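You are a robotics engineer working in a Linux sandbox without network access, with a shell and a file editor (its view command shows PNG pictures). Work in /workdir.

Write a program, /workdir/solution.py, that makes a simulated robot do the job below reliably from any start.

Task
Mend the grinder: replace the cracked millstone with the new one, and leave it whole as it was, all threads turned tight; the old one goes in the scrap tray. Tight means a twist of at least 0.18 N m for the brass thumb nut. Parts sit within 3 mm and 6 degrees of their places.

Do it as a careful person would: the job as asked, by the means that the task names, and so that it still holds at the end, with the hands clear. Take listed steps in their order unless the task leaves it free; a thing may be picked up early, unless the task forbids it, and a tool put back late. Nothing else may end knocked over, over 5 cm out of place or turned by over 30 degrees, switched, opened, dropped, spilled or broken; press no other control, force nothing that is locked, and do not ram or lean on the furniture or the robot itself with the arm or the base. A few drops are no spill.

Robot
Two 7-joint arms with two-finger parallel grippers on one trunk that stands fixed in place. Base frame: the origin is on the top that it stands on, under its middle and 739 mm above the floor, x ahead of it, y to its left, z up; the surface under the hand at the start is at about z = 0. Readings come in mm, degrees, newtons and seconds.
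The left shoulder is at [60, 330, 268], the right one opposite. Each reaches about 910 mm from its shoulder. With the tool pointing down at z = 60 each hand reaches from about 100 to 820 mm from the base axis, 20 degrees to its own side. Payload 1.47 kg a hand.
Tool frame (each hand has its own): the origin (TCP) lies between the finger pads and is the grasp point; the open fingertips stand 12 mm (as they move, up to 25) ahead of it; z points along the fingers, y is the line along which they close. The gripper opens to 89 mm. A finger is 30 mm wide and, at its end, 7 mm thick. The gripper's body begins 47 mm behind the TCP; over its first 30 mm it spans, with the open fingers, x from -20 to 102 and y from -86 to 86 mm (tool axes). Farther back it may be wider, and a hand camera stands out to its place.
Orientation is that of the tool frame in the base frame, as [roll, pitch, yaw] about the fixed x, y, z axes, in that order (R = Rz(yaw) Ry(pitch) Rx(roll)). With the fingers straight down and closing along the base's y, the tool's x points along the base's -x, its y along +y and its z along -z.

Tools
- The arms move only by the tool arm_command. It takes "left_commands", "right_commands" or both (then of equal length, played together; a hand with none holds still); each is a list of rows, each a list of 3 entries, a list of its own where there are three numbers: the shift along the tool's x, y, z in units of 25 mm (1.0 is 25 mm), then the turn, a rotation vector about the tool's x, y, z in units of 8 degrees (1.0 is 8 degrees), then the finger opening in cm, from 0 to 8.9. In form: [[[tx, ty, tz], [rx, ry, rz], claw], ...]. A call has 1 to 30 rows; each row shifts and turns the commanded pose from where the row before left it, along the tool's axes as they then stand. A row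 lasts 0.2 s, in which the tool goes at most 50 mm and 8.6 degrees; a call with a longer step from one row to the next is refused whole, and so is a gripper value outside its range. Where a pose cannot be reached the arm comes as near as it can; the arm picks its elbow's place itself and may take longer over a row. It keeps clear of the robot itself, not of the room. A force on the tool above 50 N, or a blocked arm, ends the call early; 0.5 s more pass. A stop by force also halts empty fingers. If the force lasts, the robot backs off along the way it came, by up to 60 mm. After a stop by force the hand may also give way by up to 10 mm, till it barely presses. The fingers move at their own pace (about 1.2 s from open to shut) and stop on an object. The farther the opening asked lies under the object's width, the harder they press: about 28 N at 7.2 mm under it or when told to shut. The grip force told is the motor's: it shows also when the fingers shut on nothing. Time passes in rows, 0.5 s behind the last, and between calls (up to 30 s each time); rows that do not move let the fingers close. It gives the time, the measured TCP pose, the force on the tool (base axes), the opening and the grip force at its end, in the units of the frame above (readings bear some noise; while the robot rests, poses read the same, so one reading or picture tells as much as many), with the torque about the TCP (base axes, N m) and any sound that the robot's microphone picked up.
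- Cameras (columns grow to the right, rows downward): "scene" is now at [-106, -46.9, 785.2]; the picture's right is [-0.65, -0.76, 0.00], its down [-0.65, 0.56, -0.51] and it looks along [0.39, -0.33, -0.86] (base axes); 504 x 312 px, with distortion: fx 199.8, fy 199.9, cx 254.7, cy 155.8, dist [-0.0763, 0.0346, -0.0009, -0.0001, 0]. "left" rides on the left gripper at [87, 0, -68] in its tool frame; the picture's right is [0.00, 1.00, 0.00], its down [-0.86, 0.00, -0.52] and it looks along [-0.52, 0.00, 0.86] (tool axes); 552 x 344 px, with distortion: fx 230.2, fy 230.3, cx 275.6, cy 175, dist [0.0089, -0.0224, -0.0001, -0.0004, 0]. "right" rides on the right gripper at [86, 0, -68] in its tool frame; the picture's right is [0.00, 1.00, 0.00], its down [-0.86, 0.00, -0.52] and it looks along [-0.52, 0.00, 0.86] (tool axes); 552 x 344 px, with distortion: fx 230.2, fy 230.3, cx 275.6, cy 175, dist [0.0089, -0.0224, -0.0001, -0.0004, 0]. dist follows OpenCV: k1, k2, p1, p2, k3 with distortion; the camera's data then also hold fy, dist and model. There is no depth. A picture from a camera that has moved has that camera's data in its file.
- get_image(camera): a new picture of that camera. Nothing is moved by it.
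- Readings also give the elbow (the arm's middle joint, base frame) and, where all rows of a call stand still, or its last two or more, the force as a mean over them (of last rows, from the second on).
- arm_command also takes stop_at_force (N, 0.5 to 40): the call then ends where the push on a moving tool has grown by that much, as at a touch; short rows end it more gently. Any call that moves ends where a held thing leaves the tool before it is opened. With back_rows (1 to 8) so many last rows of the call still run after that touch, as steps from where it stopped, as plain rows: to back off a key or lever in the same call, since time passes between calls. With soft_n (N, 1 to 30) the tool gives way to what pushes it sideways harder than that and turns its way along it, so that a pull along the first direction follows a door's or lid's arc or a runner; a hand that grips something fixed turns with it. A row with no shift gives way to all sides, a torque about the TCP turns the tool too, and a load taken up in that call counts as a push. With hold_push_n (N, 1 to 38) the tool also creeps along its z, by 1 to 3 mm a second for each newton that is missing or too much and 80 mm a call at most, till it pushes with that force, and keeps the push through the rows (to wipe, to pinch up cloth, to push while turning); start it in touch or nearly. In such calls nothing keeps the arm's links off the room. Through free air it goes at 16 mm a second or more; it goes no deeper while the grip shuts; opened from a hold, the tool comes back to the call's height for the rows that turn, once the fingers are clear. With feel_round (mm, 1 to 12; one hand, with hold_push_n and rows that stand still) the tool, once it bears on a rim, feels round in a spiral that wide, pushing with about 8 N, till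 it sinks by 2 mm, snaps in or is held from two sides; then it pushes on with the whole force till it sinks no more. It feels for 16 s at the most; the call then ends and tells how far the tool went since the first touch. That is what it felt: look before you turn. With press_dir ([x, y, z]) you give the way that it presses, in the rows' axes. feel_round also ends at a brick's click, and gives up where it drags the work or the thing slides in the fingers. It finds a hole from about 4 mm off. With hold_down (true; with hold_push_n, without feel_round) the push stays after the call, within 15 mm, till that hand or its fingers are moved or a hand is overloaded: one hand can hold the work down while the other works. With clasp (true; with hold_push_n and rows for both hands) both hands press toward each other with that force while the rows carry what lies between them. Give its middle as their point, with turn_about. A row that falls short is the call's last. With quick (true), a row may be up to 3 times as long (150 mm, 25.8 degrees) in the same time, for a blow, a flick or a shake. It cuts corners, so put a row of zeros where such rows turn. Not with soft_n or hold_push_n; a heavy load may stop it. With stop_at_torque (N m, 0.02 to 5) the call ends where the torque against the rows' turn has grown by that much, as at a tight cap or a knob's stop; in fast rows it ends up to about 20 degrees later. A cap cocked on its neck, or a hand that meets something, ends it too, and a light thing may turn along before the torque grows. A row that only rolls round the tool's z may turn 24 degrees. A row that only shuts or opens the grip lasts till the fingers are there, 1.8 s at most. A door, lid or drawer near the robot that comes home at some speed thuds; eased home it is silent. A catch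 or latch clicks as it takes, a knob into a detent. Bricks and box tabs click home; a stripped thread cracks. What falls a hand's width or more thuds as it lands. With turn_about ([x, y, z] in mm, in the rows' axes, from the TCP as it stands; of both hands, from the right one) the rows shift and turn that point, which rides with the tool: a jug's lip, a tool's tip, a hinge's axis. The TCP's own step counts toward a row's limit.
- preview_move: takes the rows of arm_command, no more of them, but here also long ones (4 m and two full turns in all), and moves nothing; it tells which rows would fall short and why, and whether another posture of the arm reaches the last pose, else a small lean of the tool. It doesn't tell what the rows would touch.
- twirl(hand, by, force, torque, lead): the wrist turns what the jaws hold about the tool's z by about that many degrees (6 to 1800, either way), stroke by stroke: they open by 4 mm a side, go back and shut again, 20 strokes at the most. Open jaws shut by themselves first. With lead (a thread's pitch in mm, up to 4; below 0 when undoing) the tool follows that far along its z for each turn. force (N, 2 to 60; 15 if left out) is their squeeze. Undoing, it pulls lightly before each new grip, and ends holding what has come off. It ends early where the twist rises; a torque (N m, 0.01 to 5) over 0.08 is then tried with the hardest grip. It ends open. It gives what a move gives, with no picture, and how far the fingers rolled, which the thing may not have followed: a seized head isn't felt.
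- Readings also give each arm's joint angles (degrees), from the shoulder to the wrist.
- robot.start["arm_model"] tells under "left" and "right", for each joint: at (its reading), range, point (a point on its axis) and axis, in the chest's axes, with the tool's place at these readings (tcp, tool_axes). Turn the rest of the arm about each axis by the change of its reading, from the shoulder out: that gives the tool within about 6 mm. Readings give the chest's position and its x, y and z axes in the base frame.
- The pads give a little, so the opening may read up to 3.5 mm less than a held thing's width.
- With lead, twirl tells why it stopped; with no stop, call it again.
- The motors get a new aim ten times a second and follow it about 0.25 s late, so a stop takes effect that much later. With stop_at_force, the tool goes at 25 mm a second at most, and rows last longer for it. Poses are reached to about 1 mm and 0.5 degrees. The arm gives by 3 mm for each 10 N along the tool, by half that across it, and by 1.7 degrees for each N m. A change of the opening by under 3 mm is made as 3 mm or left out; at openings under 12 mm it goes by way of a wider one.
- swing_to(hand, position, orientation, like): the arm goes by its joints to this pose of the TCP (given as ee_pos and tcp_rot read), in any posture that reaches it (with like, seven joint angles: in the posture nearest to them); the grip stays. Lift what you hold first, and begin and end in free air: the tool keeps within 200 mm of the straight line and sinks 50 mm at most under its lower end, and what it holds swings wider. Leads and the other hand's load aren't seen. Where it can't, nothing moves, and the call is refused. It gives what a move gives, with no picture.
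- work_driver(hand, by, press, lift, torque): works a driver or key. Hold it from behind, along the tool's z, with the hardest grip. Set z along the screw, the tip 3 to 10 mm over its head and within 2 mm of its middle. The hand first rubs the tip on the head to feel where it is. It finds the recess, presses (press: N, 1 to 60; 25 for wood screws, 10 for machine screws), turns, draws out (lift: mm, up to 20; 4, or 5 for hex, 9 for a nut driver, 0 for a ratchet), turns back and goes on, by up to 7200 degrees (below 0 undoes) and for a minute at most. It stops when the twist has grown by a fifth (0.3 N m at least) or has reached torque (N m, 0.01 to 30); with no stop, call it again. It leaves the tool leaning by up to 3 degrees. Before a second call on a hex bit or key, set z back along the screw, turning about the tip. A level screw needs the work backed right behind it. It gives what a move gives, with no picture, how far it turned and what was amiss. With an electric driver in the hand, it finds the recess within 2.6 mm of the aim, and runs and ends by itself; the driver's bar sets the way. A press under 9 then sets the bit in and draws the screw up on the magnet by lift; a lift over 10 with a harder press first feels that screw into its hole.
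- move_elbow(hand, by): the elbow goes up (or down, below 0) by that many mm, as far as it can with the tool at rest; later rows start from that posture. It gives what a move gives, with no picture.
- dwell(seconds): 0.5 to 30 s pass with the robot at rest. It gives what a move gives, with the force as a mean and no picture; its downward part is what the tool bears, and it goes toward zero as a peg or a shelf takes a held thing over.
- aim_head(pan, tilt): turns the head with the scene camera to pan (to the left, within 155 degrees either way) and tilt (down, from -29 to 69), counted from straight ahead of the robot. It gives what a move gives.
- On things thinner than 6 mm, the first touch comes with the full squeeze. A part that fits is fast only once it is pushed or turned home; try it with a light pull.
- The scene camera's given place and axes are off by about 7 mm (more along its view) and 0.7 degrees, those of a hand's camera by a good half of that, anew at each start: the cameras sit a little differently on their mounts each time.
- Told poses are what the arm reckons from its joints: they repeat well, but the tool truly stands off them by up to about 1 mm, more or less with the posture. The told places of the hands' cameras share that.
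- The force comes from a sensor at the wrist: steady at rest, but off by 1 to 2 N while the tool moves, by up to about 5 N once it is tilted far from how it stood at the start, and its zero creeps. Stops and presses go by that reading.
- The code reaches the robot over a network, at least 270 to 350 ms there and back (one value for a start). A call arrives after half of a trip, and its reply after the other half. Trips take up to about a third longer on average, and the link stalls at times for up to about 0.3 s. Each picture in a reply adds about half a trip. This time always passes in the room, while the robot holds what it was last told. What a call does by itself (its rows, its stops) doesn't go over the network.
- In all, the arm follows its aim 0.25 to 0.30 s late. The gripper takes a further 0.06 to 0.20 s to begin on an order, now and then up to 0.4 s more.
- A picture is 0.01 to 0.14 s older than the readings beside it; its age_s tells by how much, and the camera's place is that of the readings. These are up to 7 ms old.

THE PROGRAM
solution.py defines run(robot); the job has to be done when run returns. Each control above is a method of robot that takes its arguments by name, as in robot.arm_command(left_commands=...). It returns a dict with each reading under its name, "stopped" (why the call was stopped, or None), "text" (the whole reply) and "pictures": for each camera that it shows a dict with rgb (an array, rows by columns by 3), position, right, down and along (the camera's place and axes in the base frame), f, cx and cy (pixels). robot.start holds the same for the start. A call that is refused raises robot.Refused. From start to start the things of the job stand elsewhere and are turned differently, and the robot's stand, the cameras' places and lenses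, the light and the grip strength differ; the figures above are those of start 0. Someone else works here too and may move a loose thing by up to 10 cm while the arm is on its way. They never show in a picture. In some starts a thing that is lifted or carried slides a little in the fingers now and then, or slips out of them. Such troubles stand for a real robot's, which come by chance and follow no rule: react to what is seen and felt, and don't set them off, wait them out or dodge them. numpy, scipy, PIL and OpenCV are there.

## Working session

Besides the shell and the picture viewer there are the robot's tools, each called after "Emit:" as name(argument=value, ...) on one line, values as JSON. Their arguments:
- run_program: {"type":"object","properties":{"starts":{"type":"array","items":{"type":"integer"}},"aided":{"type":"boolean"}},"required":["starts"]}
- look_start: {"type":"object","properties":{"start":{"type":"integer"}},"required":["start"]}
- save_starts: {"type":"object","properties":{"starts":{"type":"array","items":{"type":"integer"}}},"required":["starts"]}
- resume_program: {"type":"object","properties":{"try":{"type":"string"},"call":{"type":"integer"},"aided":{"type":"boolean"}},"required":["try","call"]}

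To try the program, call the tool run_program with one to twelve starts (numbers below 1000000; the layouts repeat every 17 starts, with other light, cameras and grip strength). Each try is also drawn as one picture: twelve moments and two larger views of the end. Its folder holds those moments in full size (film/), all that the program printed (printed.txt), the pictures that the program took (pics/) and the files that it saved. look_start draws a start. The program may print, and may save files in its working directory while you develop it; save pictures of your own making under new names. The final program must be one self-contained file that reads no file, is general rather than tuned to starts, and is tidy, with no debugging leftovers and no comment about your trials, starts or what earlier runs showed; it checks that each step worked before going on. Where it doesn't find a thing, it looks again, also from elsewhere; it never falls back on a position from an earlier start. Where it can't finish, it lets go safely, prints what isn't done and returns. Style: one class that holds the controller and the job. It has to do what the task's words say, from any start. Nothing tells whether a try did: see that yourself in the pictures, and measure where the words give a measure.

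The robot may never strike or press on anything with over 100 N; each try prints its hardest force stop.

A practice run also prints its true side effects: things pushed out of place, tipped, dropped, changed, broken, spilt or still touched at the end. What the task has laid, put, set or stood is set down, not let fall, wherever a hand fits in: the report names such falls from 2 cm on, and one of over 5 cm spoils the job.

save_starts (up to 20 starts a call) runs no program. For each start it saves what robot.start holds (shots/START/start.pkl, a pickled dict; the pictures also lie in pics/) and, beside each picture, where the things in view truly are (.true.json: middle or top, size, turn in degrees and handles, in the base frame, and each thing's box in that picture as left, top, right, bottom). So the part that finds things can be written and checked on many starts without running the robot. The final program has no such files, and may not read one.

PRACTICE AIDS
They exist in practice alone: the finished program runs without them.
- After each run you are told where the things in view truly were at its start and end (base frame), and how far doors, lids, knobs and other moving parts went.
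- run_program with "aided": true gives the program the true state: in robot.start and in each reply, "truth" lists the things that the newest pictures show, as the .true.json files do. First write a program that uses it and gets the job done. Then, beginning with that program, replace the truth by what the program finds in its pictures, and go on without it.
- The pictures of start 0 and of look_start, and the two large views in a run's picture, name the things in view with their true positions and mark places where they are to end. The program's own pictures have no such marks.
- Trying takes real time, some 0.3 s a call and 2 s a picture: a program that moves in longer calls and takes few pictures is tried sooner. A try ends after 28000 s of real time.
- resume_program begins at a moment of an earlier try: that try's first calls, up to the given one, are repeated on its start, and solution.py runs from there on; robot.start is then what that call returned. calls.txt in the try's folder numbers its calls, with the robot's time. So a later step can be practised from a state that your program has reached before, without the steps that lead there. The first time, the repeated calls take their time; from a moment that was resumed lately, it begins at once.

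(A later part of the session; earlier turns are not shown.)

View /workdir/view/b.png

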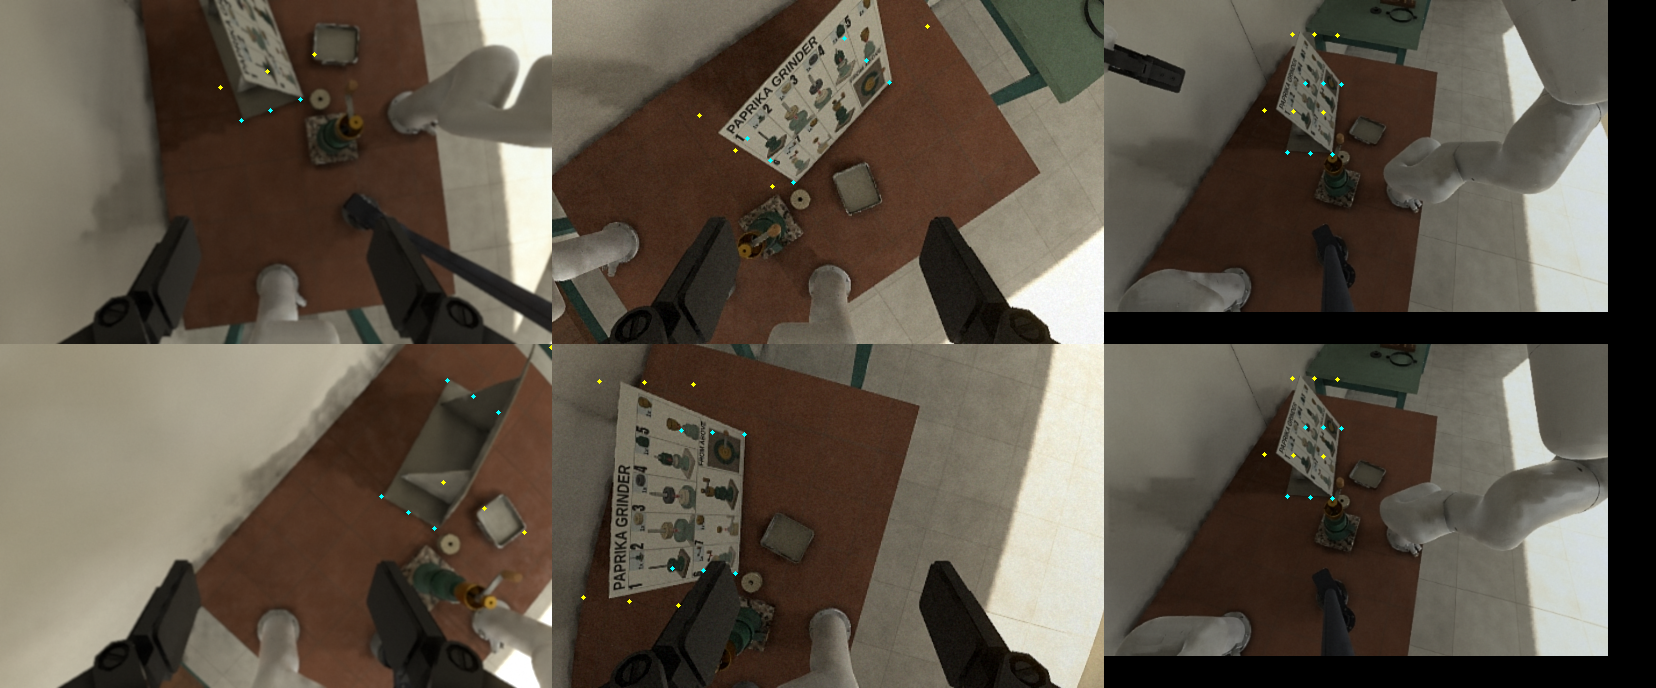

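```bash
cd /workdir && wc -l src/*.py && cat src/a_head.py
```

```text
  682 src/a_head.py
 1064 src/b_job.py
 1746 total
"""Mend the grinder: strip it, swap the cracked millstone for the new one, and build it up again.

Lengths are in mm and angles in degrees. A pose is (origin, axes) in the base frame. A stance is a pose of the tool
as (x, y, z, yaw of the camera's side, lean toward that side). A step is a shift and a rotation vector in one row.
"""
from collections import Counter
from contextlib import suppress
from itertools import islice, product, takewhile
from types import SimpleNamespace

import cv2
import numpy as np
from scipy import ndimage
from scipy.spatial.distance import cdist
from scipy.spatial.transform import Rotation

# ---------------------------------------------------------------------- the job's things

OLD, NEW, RUNNER = "cracked millstone", "new millstone", "runner stone"
STRIPPING = ("nut", "crank", "hopper", "cover", RUNNER, OLD)
BUILDING = (NEW, RUNNER, "cover", "hopper", "crank", "nut")

# Shapes stand on their origin. A turned piece is (x of its axis, rows of (z, inner radius, outer radius)), rounded
# between its first and last row; a block is (x from, x to, half its width, z from, z to). A filler is a turned piece
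# and a packing is a block that only hides things.
STONE_HEIGHT = 18
STONE = dict(turned=[(0, [(0.5, 6.5, 28.7), (STONE_HEIGHT, 6.5, 28.7)])])
SHAPES = {
    "base": dict(turned=[(0, [(73, 36.3, 42.3), (91, 36.3, 42.3)]), (0, [(85, 0, 5.5), (199, 0, 5.5)]),
                         (0, [(209.5, 0, 2.7), (218, 0, 2.7)])],
                 blocks=[(-70, 70, 70, 0, 16), (-4, 4, 4, 199, 209.5)],
                 filler=[(0, [(16, 0, 50), (24, 0, 50), (50, 0, 24), (73, 0, 24), (73.1, 0, 37), (85, 0, 37)])]),
    OLD: STONE, NEW: STONE, RUNNER: STONE,
    "cover": dict(turned=[(0, [(0, 32, 35.3), (39, 32, 35.3), (43.5, 30, 33.5), (46, 0, 19.6)]),
                          (0, [(46, 16, 19.6), (62, 16.5, 19.6)])]),
    "hopper": dict(turned=[(0, [(0, 13, 15.1), (7.5, 13, 15.1), (12, 14, 19.4), (28.4, 26, 29), (56, 26.6, 29)])]),
    "crank": dict(turned=[(0, [(0, 0, 11.3), (11.7, 0, 11.3)]),
                          (74, [(4, 0, 10.4), (32, 0, 11.3), (38, 0, 10.2), (41, 0, 3)])],
                  blocks=[(9, 80, 6.1, 0, 4), (-4.3, 4.3, 4.3, 11.6, 11.7)]),
    "nut": dict(turned=[(0, [(0, 3.1, 7.9), (4, 3.1, 7.9)]), (0, [(4, 3.1, 13.6), (16, 3.1, 13.6)])]),
    "tray": dict(blocks=[(-65, 65, 55, 0, 22)]),
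}
GRINDER_BULK = dict(turned=[(0, [(0, 0, 52), (28, 0, 52)]), (0, [(0, 0, 43), (91, 0, 43)]),
                            (0, [(91, 0, 14), (218, 0, 14)])])
# The spout stands a quarter turn clockwise of the crank.
SPOUT = dict(blocks=[(36, 66, 10, 49, 63), (36, 54, 10, 56, 75)])
SEATS = {"base": 0, OLD: 85, NEW: 85, RUNNER: 103, "cover": 85, "hopper": 135, "crank": 199, "nut": 211}
# Heights of a part's foot at which it can catch on its way down the spindle.
LEDGES = {OLD: (209.5, 199), NEW: (209.5, 199), RUNNER: (209.5, 199), "cover": (91,), "hopper": (147,),
          "crank": (209.5,), "nut": ()}
SPINDLE_TOP = 218
PITCH, THREAD = 1.0, 6.5
CRANK_SAG = 6
TRAY_FLOOR, PLINTH = 4, 16
# The turn after which a thing that isn't round looks the same again.
PERIODS = {"base": 90, "crank": 360, "tray": 180}
# The tilts at which a part can come to rest after a fall; at PROPPED it leans on the plinth or the tray.
PROPPED = 18
TILTS = {OLD: (0, PROPPED, 90), NEW: (0, PROPPED, 90), RUNNER: (0, PROPPED, 90), "cover": (0, PROPPED, 90, 180),
         "hopper": (0, 64, 90, 180), "crank": (0, 90, -90), "nut": (0, 90, 180)}
# Parts with one plain face: which way the other face looks, and between which radii its grooves, bush or neck show.
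MARKS = {NEW: (1, 11, 24), RUNNER: (1, 11, 16), "nut": (-1, 6.5, 9.5)}

# ---------------------------------------------------------------------- how they are handled

LEAN = 38
LEANS = (0, 19, -19, 28, LEAN, -LEAN, LEAN - 90)
# On the grinder: width between the pads, height of the fingers' lowest corner over the part's foot, and lean.
GRIPS = {OLD: (58, 9.5, LEAN), NEW: (58, 9.5, LEAN), RUNNER: (58, 4, LEAN), "cover": (71, 26, LEAN),
         "hopper": (58, 33, LEAN), "crank": (21, 2, 0), "nut": (27, 2, 0)}
# Elsewhere: the middle of a round piece that can be gripped from any side.
HANDLES = {OLD: (0, 0, 9), NEW: (0, 0, 9), RUNNER: (0, 0, 9), "cover": (0, 0, 24), "hopper": (0, 0, 43),
           "crank": (74, 0, 26), "nut": (0, 0, 10)}
# Standing on its rim, a flat part can be gripped by its faces too.
FLAT = (OLD, NEW, RUNNER, "nut")
OVER_SPINDLE = 233
HOVER = 70
FREE_AIR = 370
DRAG = 100
SNUG_TORQUE, TIGHT_TORQUE = 0.08, 0.26
# Where the nut is tried in turn while its thread doesn't take: so far toward the hand's camera and aside of the aim.
NUT_SHIFTS = ((0, 0, 0), (-2, 0, 0), (2, 0, 0), (0, 0, 0), (0, 2, 0), (0, -2, 0))

# ---------------------------------------------------------------------- the robot

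HANDS = ("left", "right")
# An arm's foot, with the distance that the robot keeps from it.
ARM_FOOT = dict(turned=[(0, [(0, 0, 78), (70, 0, 78)]), (0, [(70, 0, 68), (270, 0, 68)])])
# Balls (x, y, z, radius) in its tool's axes that keep the working arm well away from the resting hand.
IDLE_HAND = np.array([(0, 0, -10, 100), (25, 0, -75, 130), (0, 0, -170, 90)])
HAND_CAMERA = (np.array([86.5, 0, -68]), Rotation.from_euler("zy", [90, -31], degrees=True).as_matrix())
GRID_ORIGIN, GRID_SIZE, GRID_STEP = np.array([-500.0, -1100.0, 5.0]), (160, 220, 29), 10.0
# The room's map leaves out so much of the table around each of the job's things.
SHADOW = 20
UP, LEVEL = np.array([0.0, 0.0, 1.0]), np.eye(3)


# ---------------------------------------------------------------------- geometry

def turn(rotvec):
    return Rotation.from_rotvec(rotvec, degrees=True).as_matrix()


def wrap(angle):
    return (angle + 180) % 360 - 180


def heading(vector):
    return np.degrees(np.arctan2(vector[1], vector[0]))


def bearing(angle):
    return np.stack([np.cos(np.radians(angle)), np.sin(np.radians(angle)), 0.0 * angle], -1)


def apart(a, b):
    """The distance between points as seen from above."""
    return np.linalg.norm(a[..., :2] - b[..., :2], axis=-1)


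def lifted(height):
    return np.multiply.outer(height, np.eye(5)[2])


def cells_of(points):
    """The index of each point in the grid that maps the room."""
    return tuple(np.clip(np.round((points - GRID_ORIGIN) / GRID_STEP).astype(int), 0, np.array(GRID_SIZE) - 1).T)


def upright(position, yaw=0.0):
    """The pose of a thing that stands level."""
    return np.array(position, float), turn(yaw * UP)


def tilt_of(pose):
    return np.degrees(np.arccos(np.clip(pose[1][2, 2], -1, 1)))


def compose(pose, inner):
    return pose[0] + pose[1] @ inner[0], pose[1] @ inner[1]


def invert(pose):
    return -pose[0] @ pose[1], pose[1].T


def placed(pose, points):
    return points @ pose[1].T + pose[0]


def shifted(pose, frame, step):
    """The pose after a step along and about the frame's axes."""
    return pose[0] + frame @ step[:3], turn(frame @ step[3:]) @ pose[1]


def step_between(before, after):
    """The step from one pose to another, in the axes of the first."""
    shift, axes = compose(invert(before), after)
    return np.r_[shift, Rotation.from_matrix(axes).as_rotvec(degrees=True)]


def lattice(*ranges):
    """All steps on a grid; each range is (reach to either side, spacing), or None where the step stays zero."""
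    ticks = [np.zeros(1) if r is None else r[1] * np.arange(-int(r[0] / r[1]), int(r[0] / r[1]) + 1) for r in ranges]
    ticks += [np.zeros(1)] * (6 - len(ticks))
    return np.stack(np.meshgrid(*ticks, indexing="ij"), -1).reshape(-1, 6)


def ring(radius, z, count=8):
    return radius * bearing(np.arange(count) * 360 / count) + z * UP


def border(half_x, half_y, z):
    ticks = (-1, -0.5, 0, 0.5, 1)
    return np.array([(x * half_x, y * half_y, z) for x in ticks for y in ticks if 1 in (abs(x), abs(y))])


def stacked(names, drawn=None, lift=0):
    """The shape of the named parts, each in its seat. Those that aren't drawn only hide what lies behind them."""
    shape = dict(turned=[], blocks=[], filler=[], packing=[])
    for name in names:
        rise, hidden = SEATS[name] + lift, drawn is not None and name not in drawn
        for kind in ("turned", "filler"):
            shape["filler" if hidden else kind] += [(x, [(z + rise, inner, outer) for z, inner, outer in rows])
                                                    for x, rows in SHAPES[name].get(kind, [])]
        shape["packing" if hidden else "blocks"] += [(x0, x1, half, z0 + rise, z1 + rise)
                                                     for x0, x1, half, z0, z1 in SHAPES[name].get("blocks", [])]
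    return shape


def hull(shape):
    """Points all round the shape."""
    return np.vstack([ring(outer, z, 12) + [x, 0, 0] for x, rows in shape.get("turned", []) for z, _, outer in rows]
                     + [border((x1 - x0) / 2, half, z1) + [(x0 + x1) / 2, 0, 0]
                        for x0, x1, half, _, z1 in shape.get("blocks", [])])


def middle_of(name):
    """The middle of a part's body, in its own axes; for the crank that of its hub."""
    return UP * (6 if name == "crank" else hull(SHAPES[name])[:, 2].max() / 2)


def resting(name, ground, yaw, tilt):
    """The pose of a part that rests at this tilt with its middle over the ground. The crank tilts about its bar."""
    axes = turn(yaw * UP) @ turn(tilt * LEVEL[int(name != "crank")])
    return ground - axes @ middle_of(name) * [1, 1, 0] - min((hull(SHAPES[name]) @ axes[2]).min(), 0) * UP, axes


def within(shape, points, skin=0.25):
    """Which points lie in the shape's material, by more than skin."""
    x, y, z = np.moveaxis(points, -1, 0)
    inside = np.zeros(x.shape, bool)
    for axis, rows in shape.get("turned", []) + shape.get("filler", []):
        zs, inner, outer = np.transpose(rows)
        radius = np.hypot(x - axis, y)
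        inside |= ((z > zs[0] + skin) & (z < zs[-1] - skin)
                   & (radius < np.interp(z, zs, outer) - skin) & (radius > np.interp(z, zs, inner) - 1e-6))
    for x0, x1, half, z0, z1 in shape.get("blocks", []) + shape.get("packing", []):
        inside |= (x > x0 + skin) & (x < x1 - skin) & (np.abs(y) < half - skin) & (z > z0 + skin) & (z < z1 - skin)
    return inside


def gap_to(shape, pose, points):
    """The distance of the points from the posed shape, taken as solid."""
    x, y, z = np.moveaxis((points - pose[0]) @ pose[1], -1, 0)
    gaps = []
    for axis, rows in shape.get("turned", []):
        radius = np.hypot(x - axis, y)
        for (z0, _, r0), (z1, _, r1) in zip(rows, rows[1:]):
            gaps.append(np.hypot(np.maximum(radius - max(r0, r1), 0), z - np.clip(z, z0, z1)))
    for x0, x1, half, z0, z1 in shape.get("blocks", []):
        gaps.append(np.hypot(np.hypot(x - np.clip(x, x0, x1), y - np.clip(y, -half, half)), z - np.clip(z, z0, z1)))
    return np.min(gaps, 0)


# ---------------------------------------------------------------------- hand and arm

def fingertip(opening):
    """How far the fingertips stand ahead of the TCP."""
    return np.interp(opening, [0, 28, 58, 71, 89], [25, 24.8, 21.2, 18.2, 12])


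def finger_depth(opening, lean):
    """How far the fingers' lowest corner lies under the TCP."""
    return fingertip(opening) * np.cos(np.radians(lean)) + 15 * np.abs(np.sin(np.radians(lean)))


def finger_shape(opening):
    """The fingers' edges as the hand's camera sees them, in the tool's axes."""
    pad, tip = opening / 2 + 0.3, fingertip(opening) - 0.7
    lines = np.array([[(-15, pad, tip - 33), (-15, pad, tip - 2)], [(-13, pad, tip), (11, pad, tip)],
                      [(15, pad + 1.7, tip - 0.6), (15, pad + 5.8, tip - 0.6)],
                      [(15, pad + 7.3, tip - 2), (15, pad + 7.3, tip - 12)]])
    return dict(lines=[*lines, *(lines * [1, -1, 1])])


def hand_balls(opening):
    """Balls (x, y, z, radius) in the tool's axes that cover the hand and its camera."""
    pad, tip = opening / 2, fingertip(opening)
    side = [(x, pad + 4, tip - depth, 6) for x in (-10, 0, 10) for depth in (5, 17, 29)]
    side += [(0, pad + 8, tip - 45, 16), (0, pad + 20, -48, 20), (0, 45, -72, 26), (0, 25, -105, 38),
             (84, 26, -74, 20), (55, 15, -100, 25)]
    middle = [(84, 0, -74, 20), (-10, 0, -135, 48), (0, 0, -190, 46)]
    return np.array(side + [(x, -y, z, radius) for x, y, z, radius in side] + middle, float)


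def wide(name):
    """The opening with which the fingers go round a part."""
    return min(GRIPS[name][0] + 20, 89)


def attitudes(stances):
    """The tool's axes at each stance."""
    out, lean = bearing(stances[..., 3]), np.radians(stances[..., 4:])
    return np.stack([np.cos(lean) * out - np.sin(lean) * UP, np.cross(out, UP),
                     -np.sin(lean) * out - np.cos(lean) * UP], -1)


def stances_at(points, yaws, leans):
    return np.stack(np.broadcast_arrays(*np.moveaxis(points, -1, 0), yaws, leans), -1).astype(float)


def resting_lean(axis):
    """The lean at which a part with this axis in the tool's frame stands level, or else lies a quarter turn over."""
    lean = np.degrees(np.arctan2(-axis[0], -axis[2]))
    while not min(LEANS) - 14 < lean < max(LEANS) + 16:
        lean -= 90 * np.sign(lean)
    return np.clip(lean, min(LEANS) - 4, max(LEANS) + 6)


def mounting_stances(name, origin, yaws):
    """The stances that grip a part standing level at the origin as it is gripped on the grinder."""
    width, corner, lean = GRIPS[name]
    return stances_at(origin + (corner + finger_depth(width, lean)) * UP, yaws, lean)


def handle_stances(name, pose):
    """The stances that grip a part by its round piece, however it lies; also with the pads' very ends."""
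    sides = np.arange(0, 360, 90 if name in FLAT and 82 < tilt_of(pose) < 98 else 180)
    yaws = heading(pose[1][:, 2]) + sides if 8 < tilt_of(pose) < 172 else np.arange(0, 360, 6)
    yaws, leans, short = np.transpose(list(product(yaws, LEANS, (0, 11))))
    width, middle = GRIPS[name][0], placed(pose, np.array(HANDLES[name]))
    floor = placed(pose, hull(SHAPES[name]))[:, 2].min()
    sin, cos = np.sin(np.radians(leans)), np.cos(np.radians(leans))
    back = np.copysign(short + np.maximum(fingertip(width) * np.abs(sin) - 15 * cos, 0), leans)
    height = np.maximum(middle[2] + (fingertip(width) - 14) * cos, floor + 2.5 + finger_depth(width, leans))
    return np.c_[(middle + back[:, None] * bearing(yaws))[:, :2], height, yaws, leans]


def by_faces(axes):
    """Whether a part with these axes in the tool's frame has its faces toward the pads."""
    return abs(axes[1, 2]) > 0.9


def rights(stance, pose):
    """Whether a part gripped in this stance can be set down level, or else a quarter turn nearer to that."""
    axis = pose[1][:, 2] @ attitudes(stance)
    return attitudes(np.r_[stance[:4], resting_lean(axis)])[2] @ axis > min(pose[1][2, 2] + 0.9, 0.993)


def settled(pose, floor):
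    """How a part comes to rest on the floor when it is let go: a slight tilt doesn't last."""
< truncated lines 327-418 >
... 50)]
    centres = np.stack([centre for centre, _ in balls], 1)
    return centres.reshape(joints.shape[:-1] + centres.shape[1:]), np.array([radius for _, radius in balls])


def overlook(arm, azimuth):
    """The high stance at this azimuth in which the hand's camera looks straight down."""
    return from_polar(arm, np.array([300, azimuth, 600, 0, -31]))


def routes(start, end):
    """Ways between two polar stances, each as five corners: up, on to a turning point, on again, and down."""
    low, found = min(start[2], end[2]), []
    floors = [start[2], end[2], (start[2] + end[2]) / 2, *(z for z in range(150, 480, 45) if z > low)]
    for floor, bulge, timing, early, late in product(floors, (0, -90, 90, -180, 180), (0.5, 0, 1), (0, 1), (0, 1)):
        middle = start + (end - start) * [0.5, 0.5, 0, timing, timing] + [bulge, 0, floor - start[2], 0, 0]
        found.append([start, start + lifted(early * max(floor - start[2], 0)), middle,
                      end + lifted(late * max(floor - end[2], 0)), end])
    return np.unique(found, axis=0)


def legs(ways, step, angle):
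    """How many rows each leg of each way takes, if a row may go so far and turn so much."""
    distance, azimuth, z, yaw, lean = np.moveaxis(np.diff(ways, axis=-2), -1, 0)
    sweep = np.radians(azimuth) * np.maximum(ways[..., 1:, 0], ways[..., :-1, 0])
    length, swivel = np.linalg.norm([distance, sweep, z], axis=0), np.hypot(azimuth + yaw, lean)
    return np.maximum(length / step, swivel / angle) + 0.1 * length / step


def along(ways, counts):
    """The stances along each way, so many on each leg."""
    return np.concatenate([ways[..., :1, :]] + [
        np.linspace(ways[..., k, :], ways[..., k + 1, :], int(np.ceil(count)) + 1, axis=-2)[..., 1:, :]
        for k, count in enumerate(counts)], -2)


# ---------------------------------------------------------------------- pictures: outlines and edges

def outline(shape, eye, spacing):
    """Points and tangents along the shape's rims and limbs, as far as the shape leaves them in sight of the eye."""
    points, tangents, lines = [], [], list(shape.get("lines", []))
    for axis, rows in shape.get("turned", []):
        centre = np.array([axis, 0.0, 0.0])
        off = eye - centre
        faces = [(z1 - z0, r0 - r1) for (z0, _, r0), (z1, _, r1) in zip(rows, rows[1:])]
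        mouth = rows[0] if eye[2] < rows[0][0] else rows[-1]
        for k, (z, radius) in enumerate([(z, outer) for z, _, outer in rows] + [mouth[:2]] * (mouth[1] > 0)):
            spokes = ring(1, 0, max(12, int(2 * np.pi * radius / spacing)))
            if 0 < k < len(faces):
                below, above = ((spokes @ off - radius) * out + (eye[2] - z) * up > 0 for out, up in faces[k - 1:k + 1])
                spokes = spokes[below != above]
            points.append(centre + radius * spokes + z * UP)
            tangents.append(np.cross(UP, spokes))
        for (z0, _, r0), (z1, _, r1) in zip(rows, rows[1:]):
            cosine = (r0 + (r1 - r0) * (eye[2] - z0) / (z1 - z0)) / max(np.hypot(*off[:2]), 1e-6)
            for side in (-1, 1) if abs(cosine) < 1 else ():
                spoke = bearing(heading(off) + side * np.degrees(np.arccos(cosine)))
                lines.append((centre + r0 * spoke + z0 * UP, centre + r1 * spoke + z1 * UP))
    for x0, x1, half, z0, z1 in shape.get("blocks", []):
        corners = [(x0, -half), (x1, -half), (x1, half), (x0, half)]
        lines += [((*a, z), (*b, z)) for a, b in zip(corners, corners[1:] + corners[:1]) for z in (z0, z1)]
    for a, b in np.array(lines, float).reshape(-1, 2, 3):
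        count = max(1, int(np.linalg.norm(b - a) / spacing))
        points.append(a + (b - a) * (np.arange(count)[:, None] + 0.5) / count)
        tangents.append(np.tile((b - a) / np.linalg.norm(b - a), (count, 1)))
    points, tangents = np.vstack(points), np.vstack(tangents)
    rays = (eye - points) / np.linalg.norm(eye - points, axis=1, keepdims=True)
    reach = np.r_[np.arange(1.5, 60, 1.5), np.arange(60, 240, 3.0)]
    clear = ~within(shape, points[:, None] + reach[:, None] * rays[:, None]).any(1)
    return points[clear], tangents[clear]


def camera_pose(picture):
    return np.array(picture["position"], float), np.transpose([picture["right"], picture["down"], picture["along"]])


def project(view, points):
    """The pixels of points in the base frame."""
    local = (points - view.eye[0]) @ view.eye[1]
    depth = np.maximum(local[..., 2], 1e-3)
    x, y = np.clip(local[..., 0] / depth, -2, 2), np.clip(local[..., 1] / depth, -2, 2)
    k1, k2, p1, p2, k3 = view.dist
    r2 = np.minimum(x * x + y * y, 3)
    radial = 1 + r2 * (k1 + r2 * (k2 + r2 * k3))
    return np.stack([view.f * (x * radial + 2 * p1 * x * y + p2 * (r2 + 2 * x * x)) + view.cx,
                     view.fy * (y * radial + p1 * (r2 + 2 * y * y) + 2 * p2 * x * y) + view.cy], -1)


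def sample(image, pixels, outside=0.0):
    """The image's values at the pixels, between its grid points too."""
    flat = pixels.reshape(-1, 2).astype(np.float32)
    grid = np.resize(flat, (len(flat) // 1024 + 1, 1024, 2))
    values = cv2.remap(image, grid, None, cv2.INTER_LINEAR, borderValue=(outside,) * 4)
    return values.reshape(-1, *image.shape[2:])[:len(flat)].reshape(pixels.shape[:-1] + image.shape[2:])


def visible(view, points):
    """Which points lie in the picture, and not behind the gripper's body, its fingers or what they hold."""
    pixels, rays = project(view, points), points - view.eye[0]
    keep = (pixels > 5).all(1) & (pixels < np.array(view.rgb.shape[1::-1]) - [6, 30 if view.tool else 6]).all(1)
    length = np.linalg.norm(rays, axis=1, keepdims=True)
    sight = view.eye[0] + np.minimum(np.linspace(50, 170, 41), length)[..., None] * (rays / length)[:, None]
    if view.load:
        keep &= gap_to(*view.load, sight).min(1) > 2
    if view.opening:
        x, y, z = np.moveaxis(placed(invert(view.tool), sight), -1, 0)
        depth, side = fingertip(view.opening) - z, np.abs(y) - view.opening / 2
        keep &= ~((np.abs(x) < 17) & (depth > -2) & (side > -0.5) & (side < 10 + 0.25 * depth)).any(1)
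    return keep


def without(view, *screens):
    """The view with its load or its fingers' opening struck out, so that they hide nothing."""
    return SimpleNamespace(**{**vars(view), **dict.fromkeys(screens)})


def in_sight(view, shape, pose, spacing):
    """The outline of the posed shape, in its own axes, as far as the view shows it."""
    points, tangents = outline(shape, (view.eye[0] - pose[0]) @ pose[1], spacing)
    keep = visible(view, placed(pose, points))
    return points[keep], tangents[keep]


def across(view, points, tangents):
    """The pixels of edge points, the directions across the edge there, and the edge's length in the picture."""
    pixels = project(view, points)
    edge = project(view, points + 0.5 * tangents) - pixels
    length = np.linalg.norm(edge, axis=-1, keepdims=True) + 1e-9
    return pixels, edge[..., ::-1] * [-1, 1] / length, length[..., 0]


def edge_field(rgb):
    """The structure tensor of the picture's colours, relative to the local brightness."""
    image = cv2.GaussianBlur(rgb, (0, 0), 0.9)
    scale = 1 / (cv2.GaussianBlur(image.mean(-1), (0, 0), 3) + 25)[..., None]
    gx, gy = (cv2.Sobel(image, cv2.CV_32F, dx, 1 - dx) * scale / 8 for dx in (1, 0))
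    return np.stack([(gx * gx).sum(-1), (gx * gy).sum(-1), (gy * gy).sum(-1)], -1)


def search(view, shape, pose, frame, steps, costs=(0,) * 6):
    """The step from the pose that lays most of the shape's outline on the picture's edges, and that share."""
    points, tangents = in_sight(view, shape, pose, 5.0)
    if len(points) < 6:
        return np.zeros(6), 0.0
    scores = []
    for part in np.array_split(steps, len(steps) // 1500 + 1):
        turns = np.swapaxes(turn(part[:, 3:] @ frame.T) @ pose[1], 1, 2)
        pixels, normals, _ = across(view, points @ turns + (pose[0] + part[:, :3] @ frame.T)[:, None], tangents @ turns)
        xx, xy, yy = np.moveaxis(sample(view.edges, pixels), -1, 0)
        square = xx * normals[..., 0] ** 2 + 2 * xy * normals[..., 0] * normals[..., 1] + yy * normals[..., 1] ** 2
        strength = np.sqrt(np.abs(square)) - np.sqrt(np.abs(xx + yy - square))
        scores.append(np.tanh(np.maximum(strength, 0) / 0.06).mean(1))
    scores = np.concatenate(scores) - np.abs(steps) @ costs
    return steps[scores.argmax()], scores.max()


def match(view, shape, pose, reach, twist=0):
    """The pose within reach and twist of the given one at which the shape's outline suits best, and its score."""
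    spacing = 1.0 if reach < 12 else 2.0
    steps = lattice((reach, spacing), (reach, spacing), None, None, None, (twist, 3))
    step, score = search(view, shape, pose, LEVEL, steps)
    return shifted(pose, LEVEL, step), score


def nearest_edges(view, pixels, normals, width):
    """For each edge point, the distance in pixels to the picture's nearest clear edge, and how clear that is."""
    offsets = np.arange(-4.5, 4.6, 0.5)
    strip = (pixels[:, None, None] + offsets[:, None, None] * normals[:, None, None]
             + np.arange(-2, 3)[:, None] * (normals[:, ::-1] * [1, -1])[:, None, None])
    profile = ndimage.gaussian_filter1d(sample(view.rgb, strip).mean(2), 1.0, axis=1)
    slope = np.linalg.norm(np.gradient(profile, 0.5, axis=1), axis=-1) / (profile.mean((1, 2))[:, None] + 25)
    before, here, after = slope[:, :-2], slope[:, 1:-1], slope[:, 2:]
    peaks = (here >= before) & (here > after)
    merit = peaks * np.sqrt(here) * np.exp(-0.5 * (offsets[1:-1] / width) ** 2)
    index = np.arange(len(pixels)), merit.argmax(1)
    a, b, c = before[index], here[index], after[index]
    distance = offsets[1:-1][index[1]] + 0.25 * (a - c) / np.minimum(a - 2 * b + c, -1e-9)
    return np.where(peaks[index], distance, 0), peaks[index] * b * b / (b * b + 0.06 ** 2)


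def fit(view, shape, pose, frame, slack, start=(0,) * 6):
    """Lay the shape's outline on the picture's edges; gives the pose and the share of the outline that lies on them.

    slack tells how far the pose may give along and about the frame's axes, and start is a first step from it.
    """
    free, state, support = np.flatnonzero(slack), np.array(start, float), 0.0
    stiffness = np.array(slack, float)[free] ** -2
    for width in (2.5, 2.0, 1.5, 1.2, 1.0, 1.0):
        guess = shifted(pose, frame, state)
        points, tangents = in_sight(view, shape, guess, 2.0)
        if len(points) < 6:
            return guess, 0.0
        pixels, normals, length = across(view, placed(guess, points), tangents @ guess[1].T)
        gaps, clarity = nearest_edges(view, pixels, normals, width)
        clarity *= np.minimum(length, 1)
        nudged = [project(view, placed(shifted(pose, frame, state + 0.01 * np.eye(6)[k]), points)) for k in free]
        slopes = ((nudged - pixels) * normals).sum(-1).T / 0.01
        step = np.zeros(len(free))
        for _ in range(8):
            weights = clarity / (1 + ((gaps - slopes @ step) / (0.45 * width)) ** 2) ** 2
            step = np.linalg.solve(slopes.T * weights @ slopes + np.diag(stiffness),
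                                   slopes.T @ (weights * gaps) - state[free] * stiffness)
        state[free] += step
        support = np.mean((np.abs(gaps - slopes @ step) < 0.8) * (clarity > 0.12))
    return shifted(pose, frame, state), support


def wrong_way_round(view, name, pose, belief):
    """Whether the face that the part shows isn't the one that the pose has there. In doubt, the believed pose tells."""
    side, inner, outer = MARKS[name]
    eye, middle = placed(invert(pose), view.eye[0]) - HANDLES[name], HANDLES[name][2]
    facing = eye[2] / np.linalg.norm(eye)
    z = middle + np.sign(facing) * (2 * middle_of(name)[2] - middle)
    face = placed(pose, np.array([ring(radius, z, 64) for radius in np.linspace(inner, outer, 7)]))
    marked = np.median(np.sqrt(sample(view.edges, project(view, face))[..., ::2].sum(-1)).max(0)) - 0.065
    if abs(facing) < 0.5 or abs(marked) < 0.012:
        return pose[1][:, 2] @ belief[1][:, 2] < 0
    return marked * facing * side < 0


# ---------------------------------------------------------------------- pictures: tints

# Windows of redness, yellowness and brightness, on a log scale and relative to the table.
ANY = (-9, 9)
TINTS = {"table": ((-0.18, 9), (-9, 0.3), ANY), "green": ((-9, -0.47), ANY, ANY), "brass": ((-0.3, 9), (0.35, 9), ANY),
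         "pale": ((-0.5, -0.18), (-9, 0.35), (-0.7, 9)), "tan": ((-0.2, 0.05), (-0.12, 0.28), (0.15, 9)),
         "sand": ((-0.47, -0.18), (-0.15, 0.3), (0, 9)), "slate": ((-0.5, -0.22), (-0.45, -0.12), (-0.7, 0.7))}
# What a thing looks like from afar: the tint at points around it, then the tints at points on it, in its own axes.
LOOKS = {
    "base": [("table", border(95, 95, 0)), ("green", np.vstack([ring(30, 70), ring(40, 25)])),
             ("other", border(60, 60, 16))],
    OLD: [("plain", ring(41, 9, 12)), ("tan", ring(17, 18))],
    NEW: [("table", ring(41, 9, 12)), ("sand", ring(17, 18))],
    RUNNER: [("table", ring(41, 9, 12)), ("slate", ring(17, 18))],
    "cover": [("table", ring(56, 25, 12)), ("green", ring(26, 44))],
    "hopper": [("table", ring(48, 30, 12)), ("brass", ring(20, 50))],
    "crank": [("table", np.array([(x, y, 2) for x in (0, 20, 40) for y in (-20, 20)] + [(-22, 0, 6)])),
              ("pale", np.array([(-6, 0, 12), (7, 0, 12), (22, 0, 4), (34, 0, 4), (46, 0, 4)])),
              ("tan", ring(4, 30) + [74, 0, 0])],
    "nut": [("table", ring(27, 8, 12)), ("brass", ring(8, 16))],
    "tray": [("table", border(80, 70, 10)), ("pale", np.vstack([border(50, 40, 8), ring(18, 4)]))],
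}


def colour(rgb):
    """Redness, yellowness and brightness of each pixel, on a log scale."""
    logs = np.log(cv2.GaussianBlur(rgb, (0, 0), 0.8) + 6)
    return np.stack([logs[..., 0] - logs[..., 1], logs[..., 1] - logs[..., 2], logs.mean(-1)], -1)


def tint_maps(rgb, table):
    """For each tint, how much each pixel has it. table is the table's colour as this camera sees it."""
    colours = colour(rgb) - table

    def share(tint):
        low, high = np.transpose(TINTS[tint])
        return np.clip(0.5 + np.minimum(colours - low, high - colours) / 0.08, 0, 1).prod(-1).astype(np.float32)

    bright, is_table = colours[..., 2].copy(), share("table")
    lit, weight = (cv2.GaussianBlur(image, (0, 0), 40) for image in (is_table * bright, is_table))
    colours[..., 2] -= lit / (weight + 0.01)
    tints = {tint: share(tint) for tint in TINTS}
    return dict(tints, bright=bright, other=(1 - is_table) * (1 - tints["green"]), plain=1 - tints["tan"])


def likeness(view, name, origins, axes):
    """For each of the named thing's tints, how much of it shows with the thing at each origin, from 0 to 1."""
    return [sample(view.tints[tint], project(view, origins[..., None, :] + points @ axes.T)).mean(-1)
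            for tint, points in LOOKS[name]]
```

```bash
cd /workdir && sed -n 325,422p src/a_head.py
```

```text
def carried(name, stance, before, after):
    """The stance that goes with a part after it has shifted on the table, and its bar or lying axis has turned."""
    old, new = (axes[:, 0 if name == "crank" else 2] for _, axes in (before, after))
    twist = (heading(new) - heading(old)) * (abs(old[2]) < 0.99)
    return np.r_[(after[0] + turn(twist * UP) @ (stance[:3] - before[0]))[:2], stance[2:] + [0, twist, 0]]


def read_arm(readings, hand):
    """The arm's model in the base frame."""
    model = readings["arm_model"][hand]
    chest, axes = np.array(readings["chest position"]), np.array(readings["chest axes"])
    points, directions = np.array(model["point"]) @ axes + chest, np.array(model["axis"]) @ axes
    return SimpleNamespace(
        at=np.array(model["at"]), limits=np.transpose(model["range"]) + [[4], [-4]], points=points,
        foot=points[0] * [1, 1, 0], tcp=np.array(model["tcp"]) @ axes + chest,
        axes=directions / np.linalg.norm(directions, axis=1, keepdims=True),
        tool=Rotation.from_matrix((np.array(model["tool_axes"]) @ axes).T).as_matrix())


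def to_polar(arm, stances):
    """Stances as (distance, azimuth, z, yaw from the azimuth, lean) about the arm's foot."""
    x, y, z, yaw, lean = np.moveaxis(stances - np.r_[arm.foot, 0, 0], -1, 0)
    return np.stack([np.hypot(x, y), heading((x, y)), z, wrap(yaw - heading((x, y))), lean], -1)


def from_polar(arm, polar):
    distance, azimuth, z, yaw, lean = np.moveaxis(polar, -1, 0)
    x, y, _ = np.moveaxis(arm.foot + distance[..., None] * bearing(azimuth), -1, 0)
    return np.stack([x, y, z, yaw + azimuth, lean], -1)


def arm_frames(arm, joints):
    """The tool's place and axes, and a point and the axis of each joint, for each row of joint angles."""
    axes, shift = np.tile(LEVEL, (len(joints), 1, 1)), np.zeros((len(joints), 3))
    turns = turn(((joints - arm.at)[..., None] * arm.axes).reshape(-1, 3)).reshape(-1, 7, 3, 3)
    points, directions = [], []
    for k in range(7):
        points.append(axes @ arm.points[k] + shift)
        directions.append(axes @ arm.axes[k])
        axes = axes @ turns[:, k]
        shift = points[-1] - axes @ arm.points[k]
    return axes @ arm.tcp + shift, axes @ arm.tool, np.stack(points, 1), np.stack(directions, 1)


def postures(arm, joints, paths):
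    """The joint angles along each path of stances when the arm moves least, and whether it gets there."""
    joints = np.array(np.broadcast_to(joints, (len(paths), 7)), float)
    found, reached = [], []
    for stances in np.swapaxes(paths, 0, 1):
        aims = attitudes(stances)
        for _ in range(3):
            tcp, axes, points, directions = arm_frames(arm, joints)
            twist = np.cross(axes, aims, axis=1).sum(2) / 2
            error = np.c_[(stances[:, :3] - tcp) / 300, twist]
            slopes = np.concatenate([np.cross(directions, tcp[:, None] - points) / 300, directions], -1)
            step = slopes @ np.linalg.solve(np.swapaxes(slopes, 1, 2) @ slopes + 1e-3 * np.eye(6), error[..., None])
            joints = np.clip(joints + np.degrees(np.clip(step[..., 0], -0.3, 0.3)), *arm.limits)
        found.append(joints)
        reached.append((np.abs(error).max(1) < 0.01) & ((axes * aims).sum((1, 2)) > 2))
    return np.stack(found, 1), np.stack(reached, 1)


def natural_postures(arm, paths):
    """The joint angles along each short path of stances, coming from the arm reaching straight out at it."""
    seed = np.tile([0.0, -20, 0, 120, 0, 80, 0], (len(paths), 1))
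    tcp = arm_frames(arm, seed[:1])[0][0]
    goal = to_polar(arm, paths[:, 0])
    start = goal * [0, 1, 0, 0, 0] + [apart(tcp, arm.foot), 0, tcp[2], 0, 0]
    seed[:, 0] = wrap(goal[:, 1] - heading(tcp - arm.foot)) * np.sign(arm.axes[0, 2])
    lead_in = start[:, None] + (goal - start)[:, None] * np.linspace(0, 1, 10)[:, None]
    joints, reached = postures(arm, seed, np.concatenate([from_polar(arm, lead_in), paths], 1))
    return joints[:, 10:], reached[:, 10:]


def ease(arm, joints):
    """How far the postures keep from the joints' ends and from being stretched or twisted, on the scale of a gap."""
    travel = np.minimum(joints - arm.limits[0], arm.limits[1] - joints).min(-1)
    strain = np.maximum([np.abs(joints[..., 2]) - 55, 60 - joints[..., 3], 25 - np.abs(joints[..., 5])], 0).sum(0)
    return np.minimum(4 * travel + 5, 40 - 1.5 * strain)


def arm_balls(arm, joints):
    """Balls (centres, radii) that cover the arm from its shoulder to its wrist."""
    _, _, points, directions = arm_frames(arm, joints.reshape(-1, 7))
    shoulder, elbow, wrist, last = points[:, 1], points[:, 3], points[:, 5], points[:, 6]
    bend = wrist + directions[:, 4] * ((elbow - wrist) * directions[:, 4]).sum(-1, keepdims=True)
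    balls = [(shoulder + side * directions[:, 1], 68) for side in (-40, 40)]
    balls += [(shoulder + (elbow - shoulder) * t, 68) for t in (0.25, 0.5, 0.75, 1)]
    balls += [(bend + (wrist - bend) * t, 55) for t in (0, 0.25, 0.5, 0.75, 1)] + [(last, 50)]
    centres = np.stack([centre for centre, _ in balls], 1)
    return centres.reshape(joints.shape[:-1] + centres.shape[1:]), np.array([radius for _, radius in balls])


def overlook(arm, azimuth):
    """The high stance at this azimuth in which the hand's camera looks straight down."""
    return from_polar(arm, np.array([300, azimuth, 600, 0, -31]))
```

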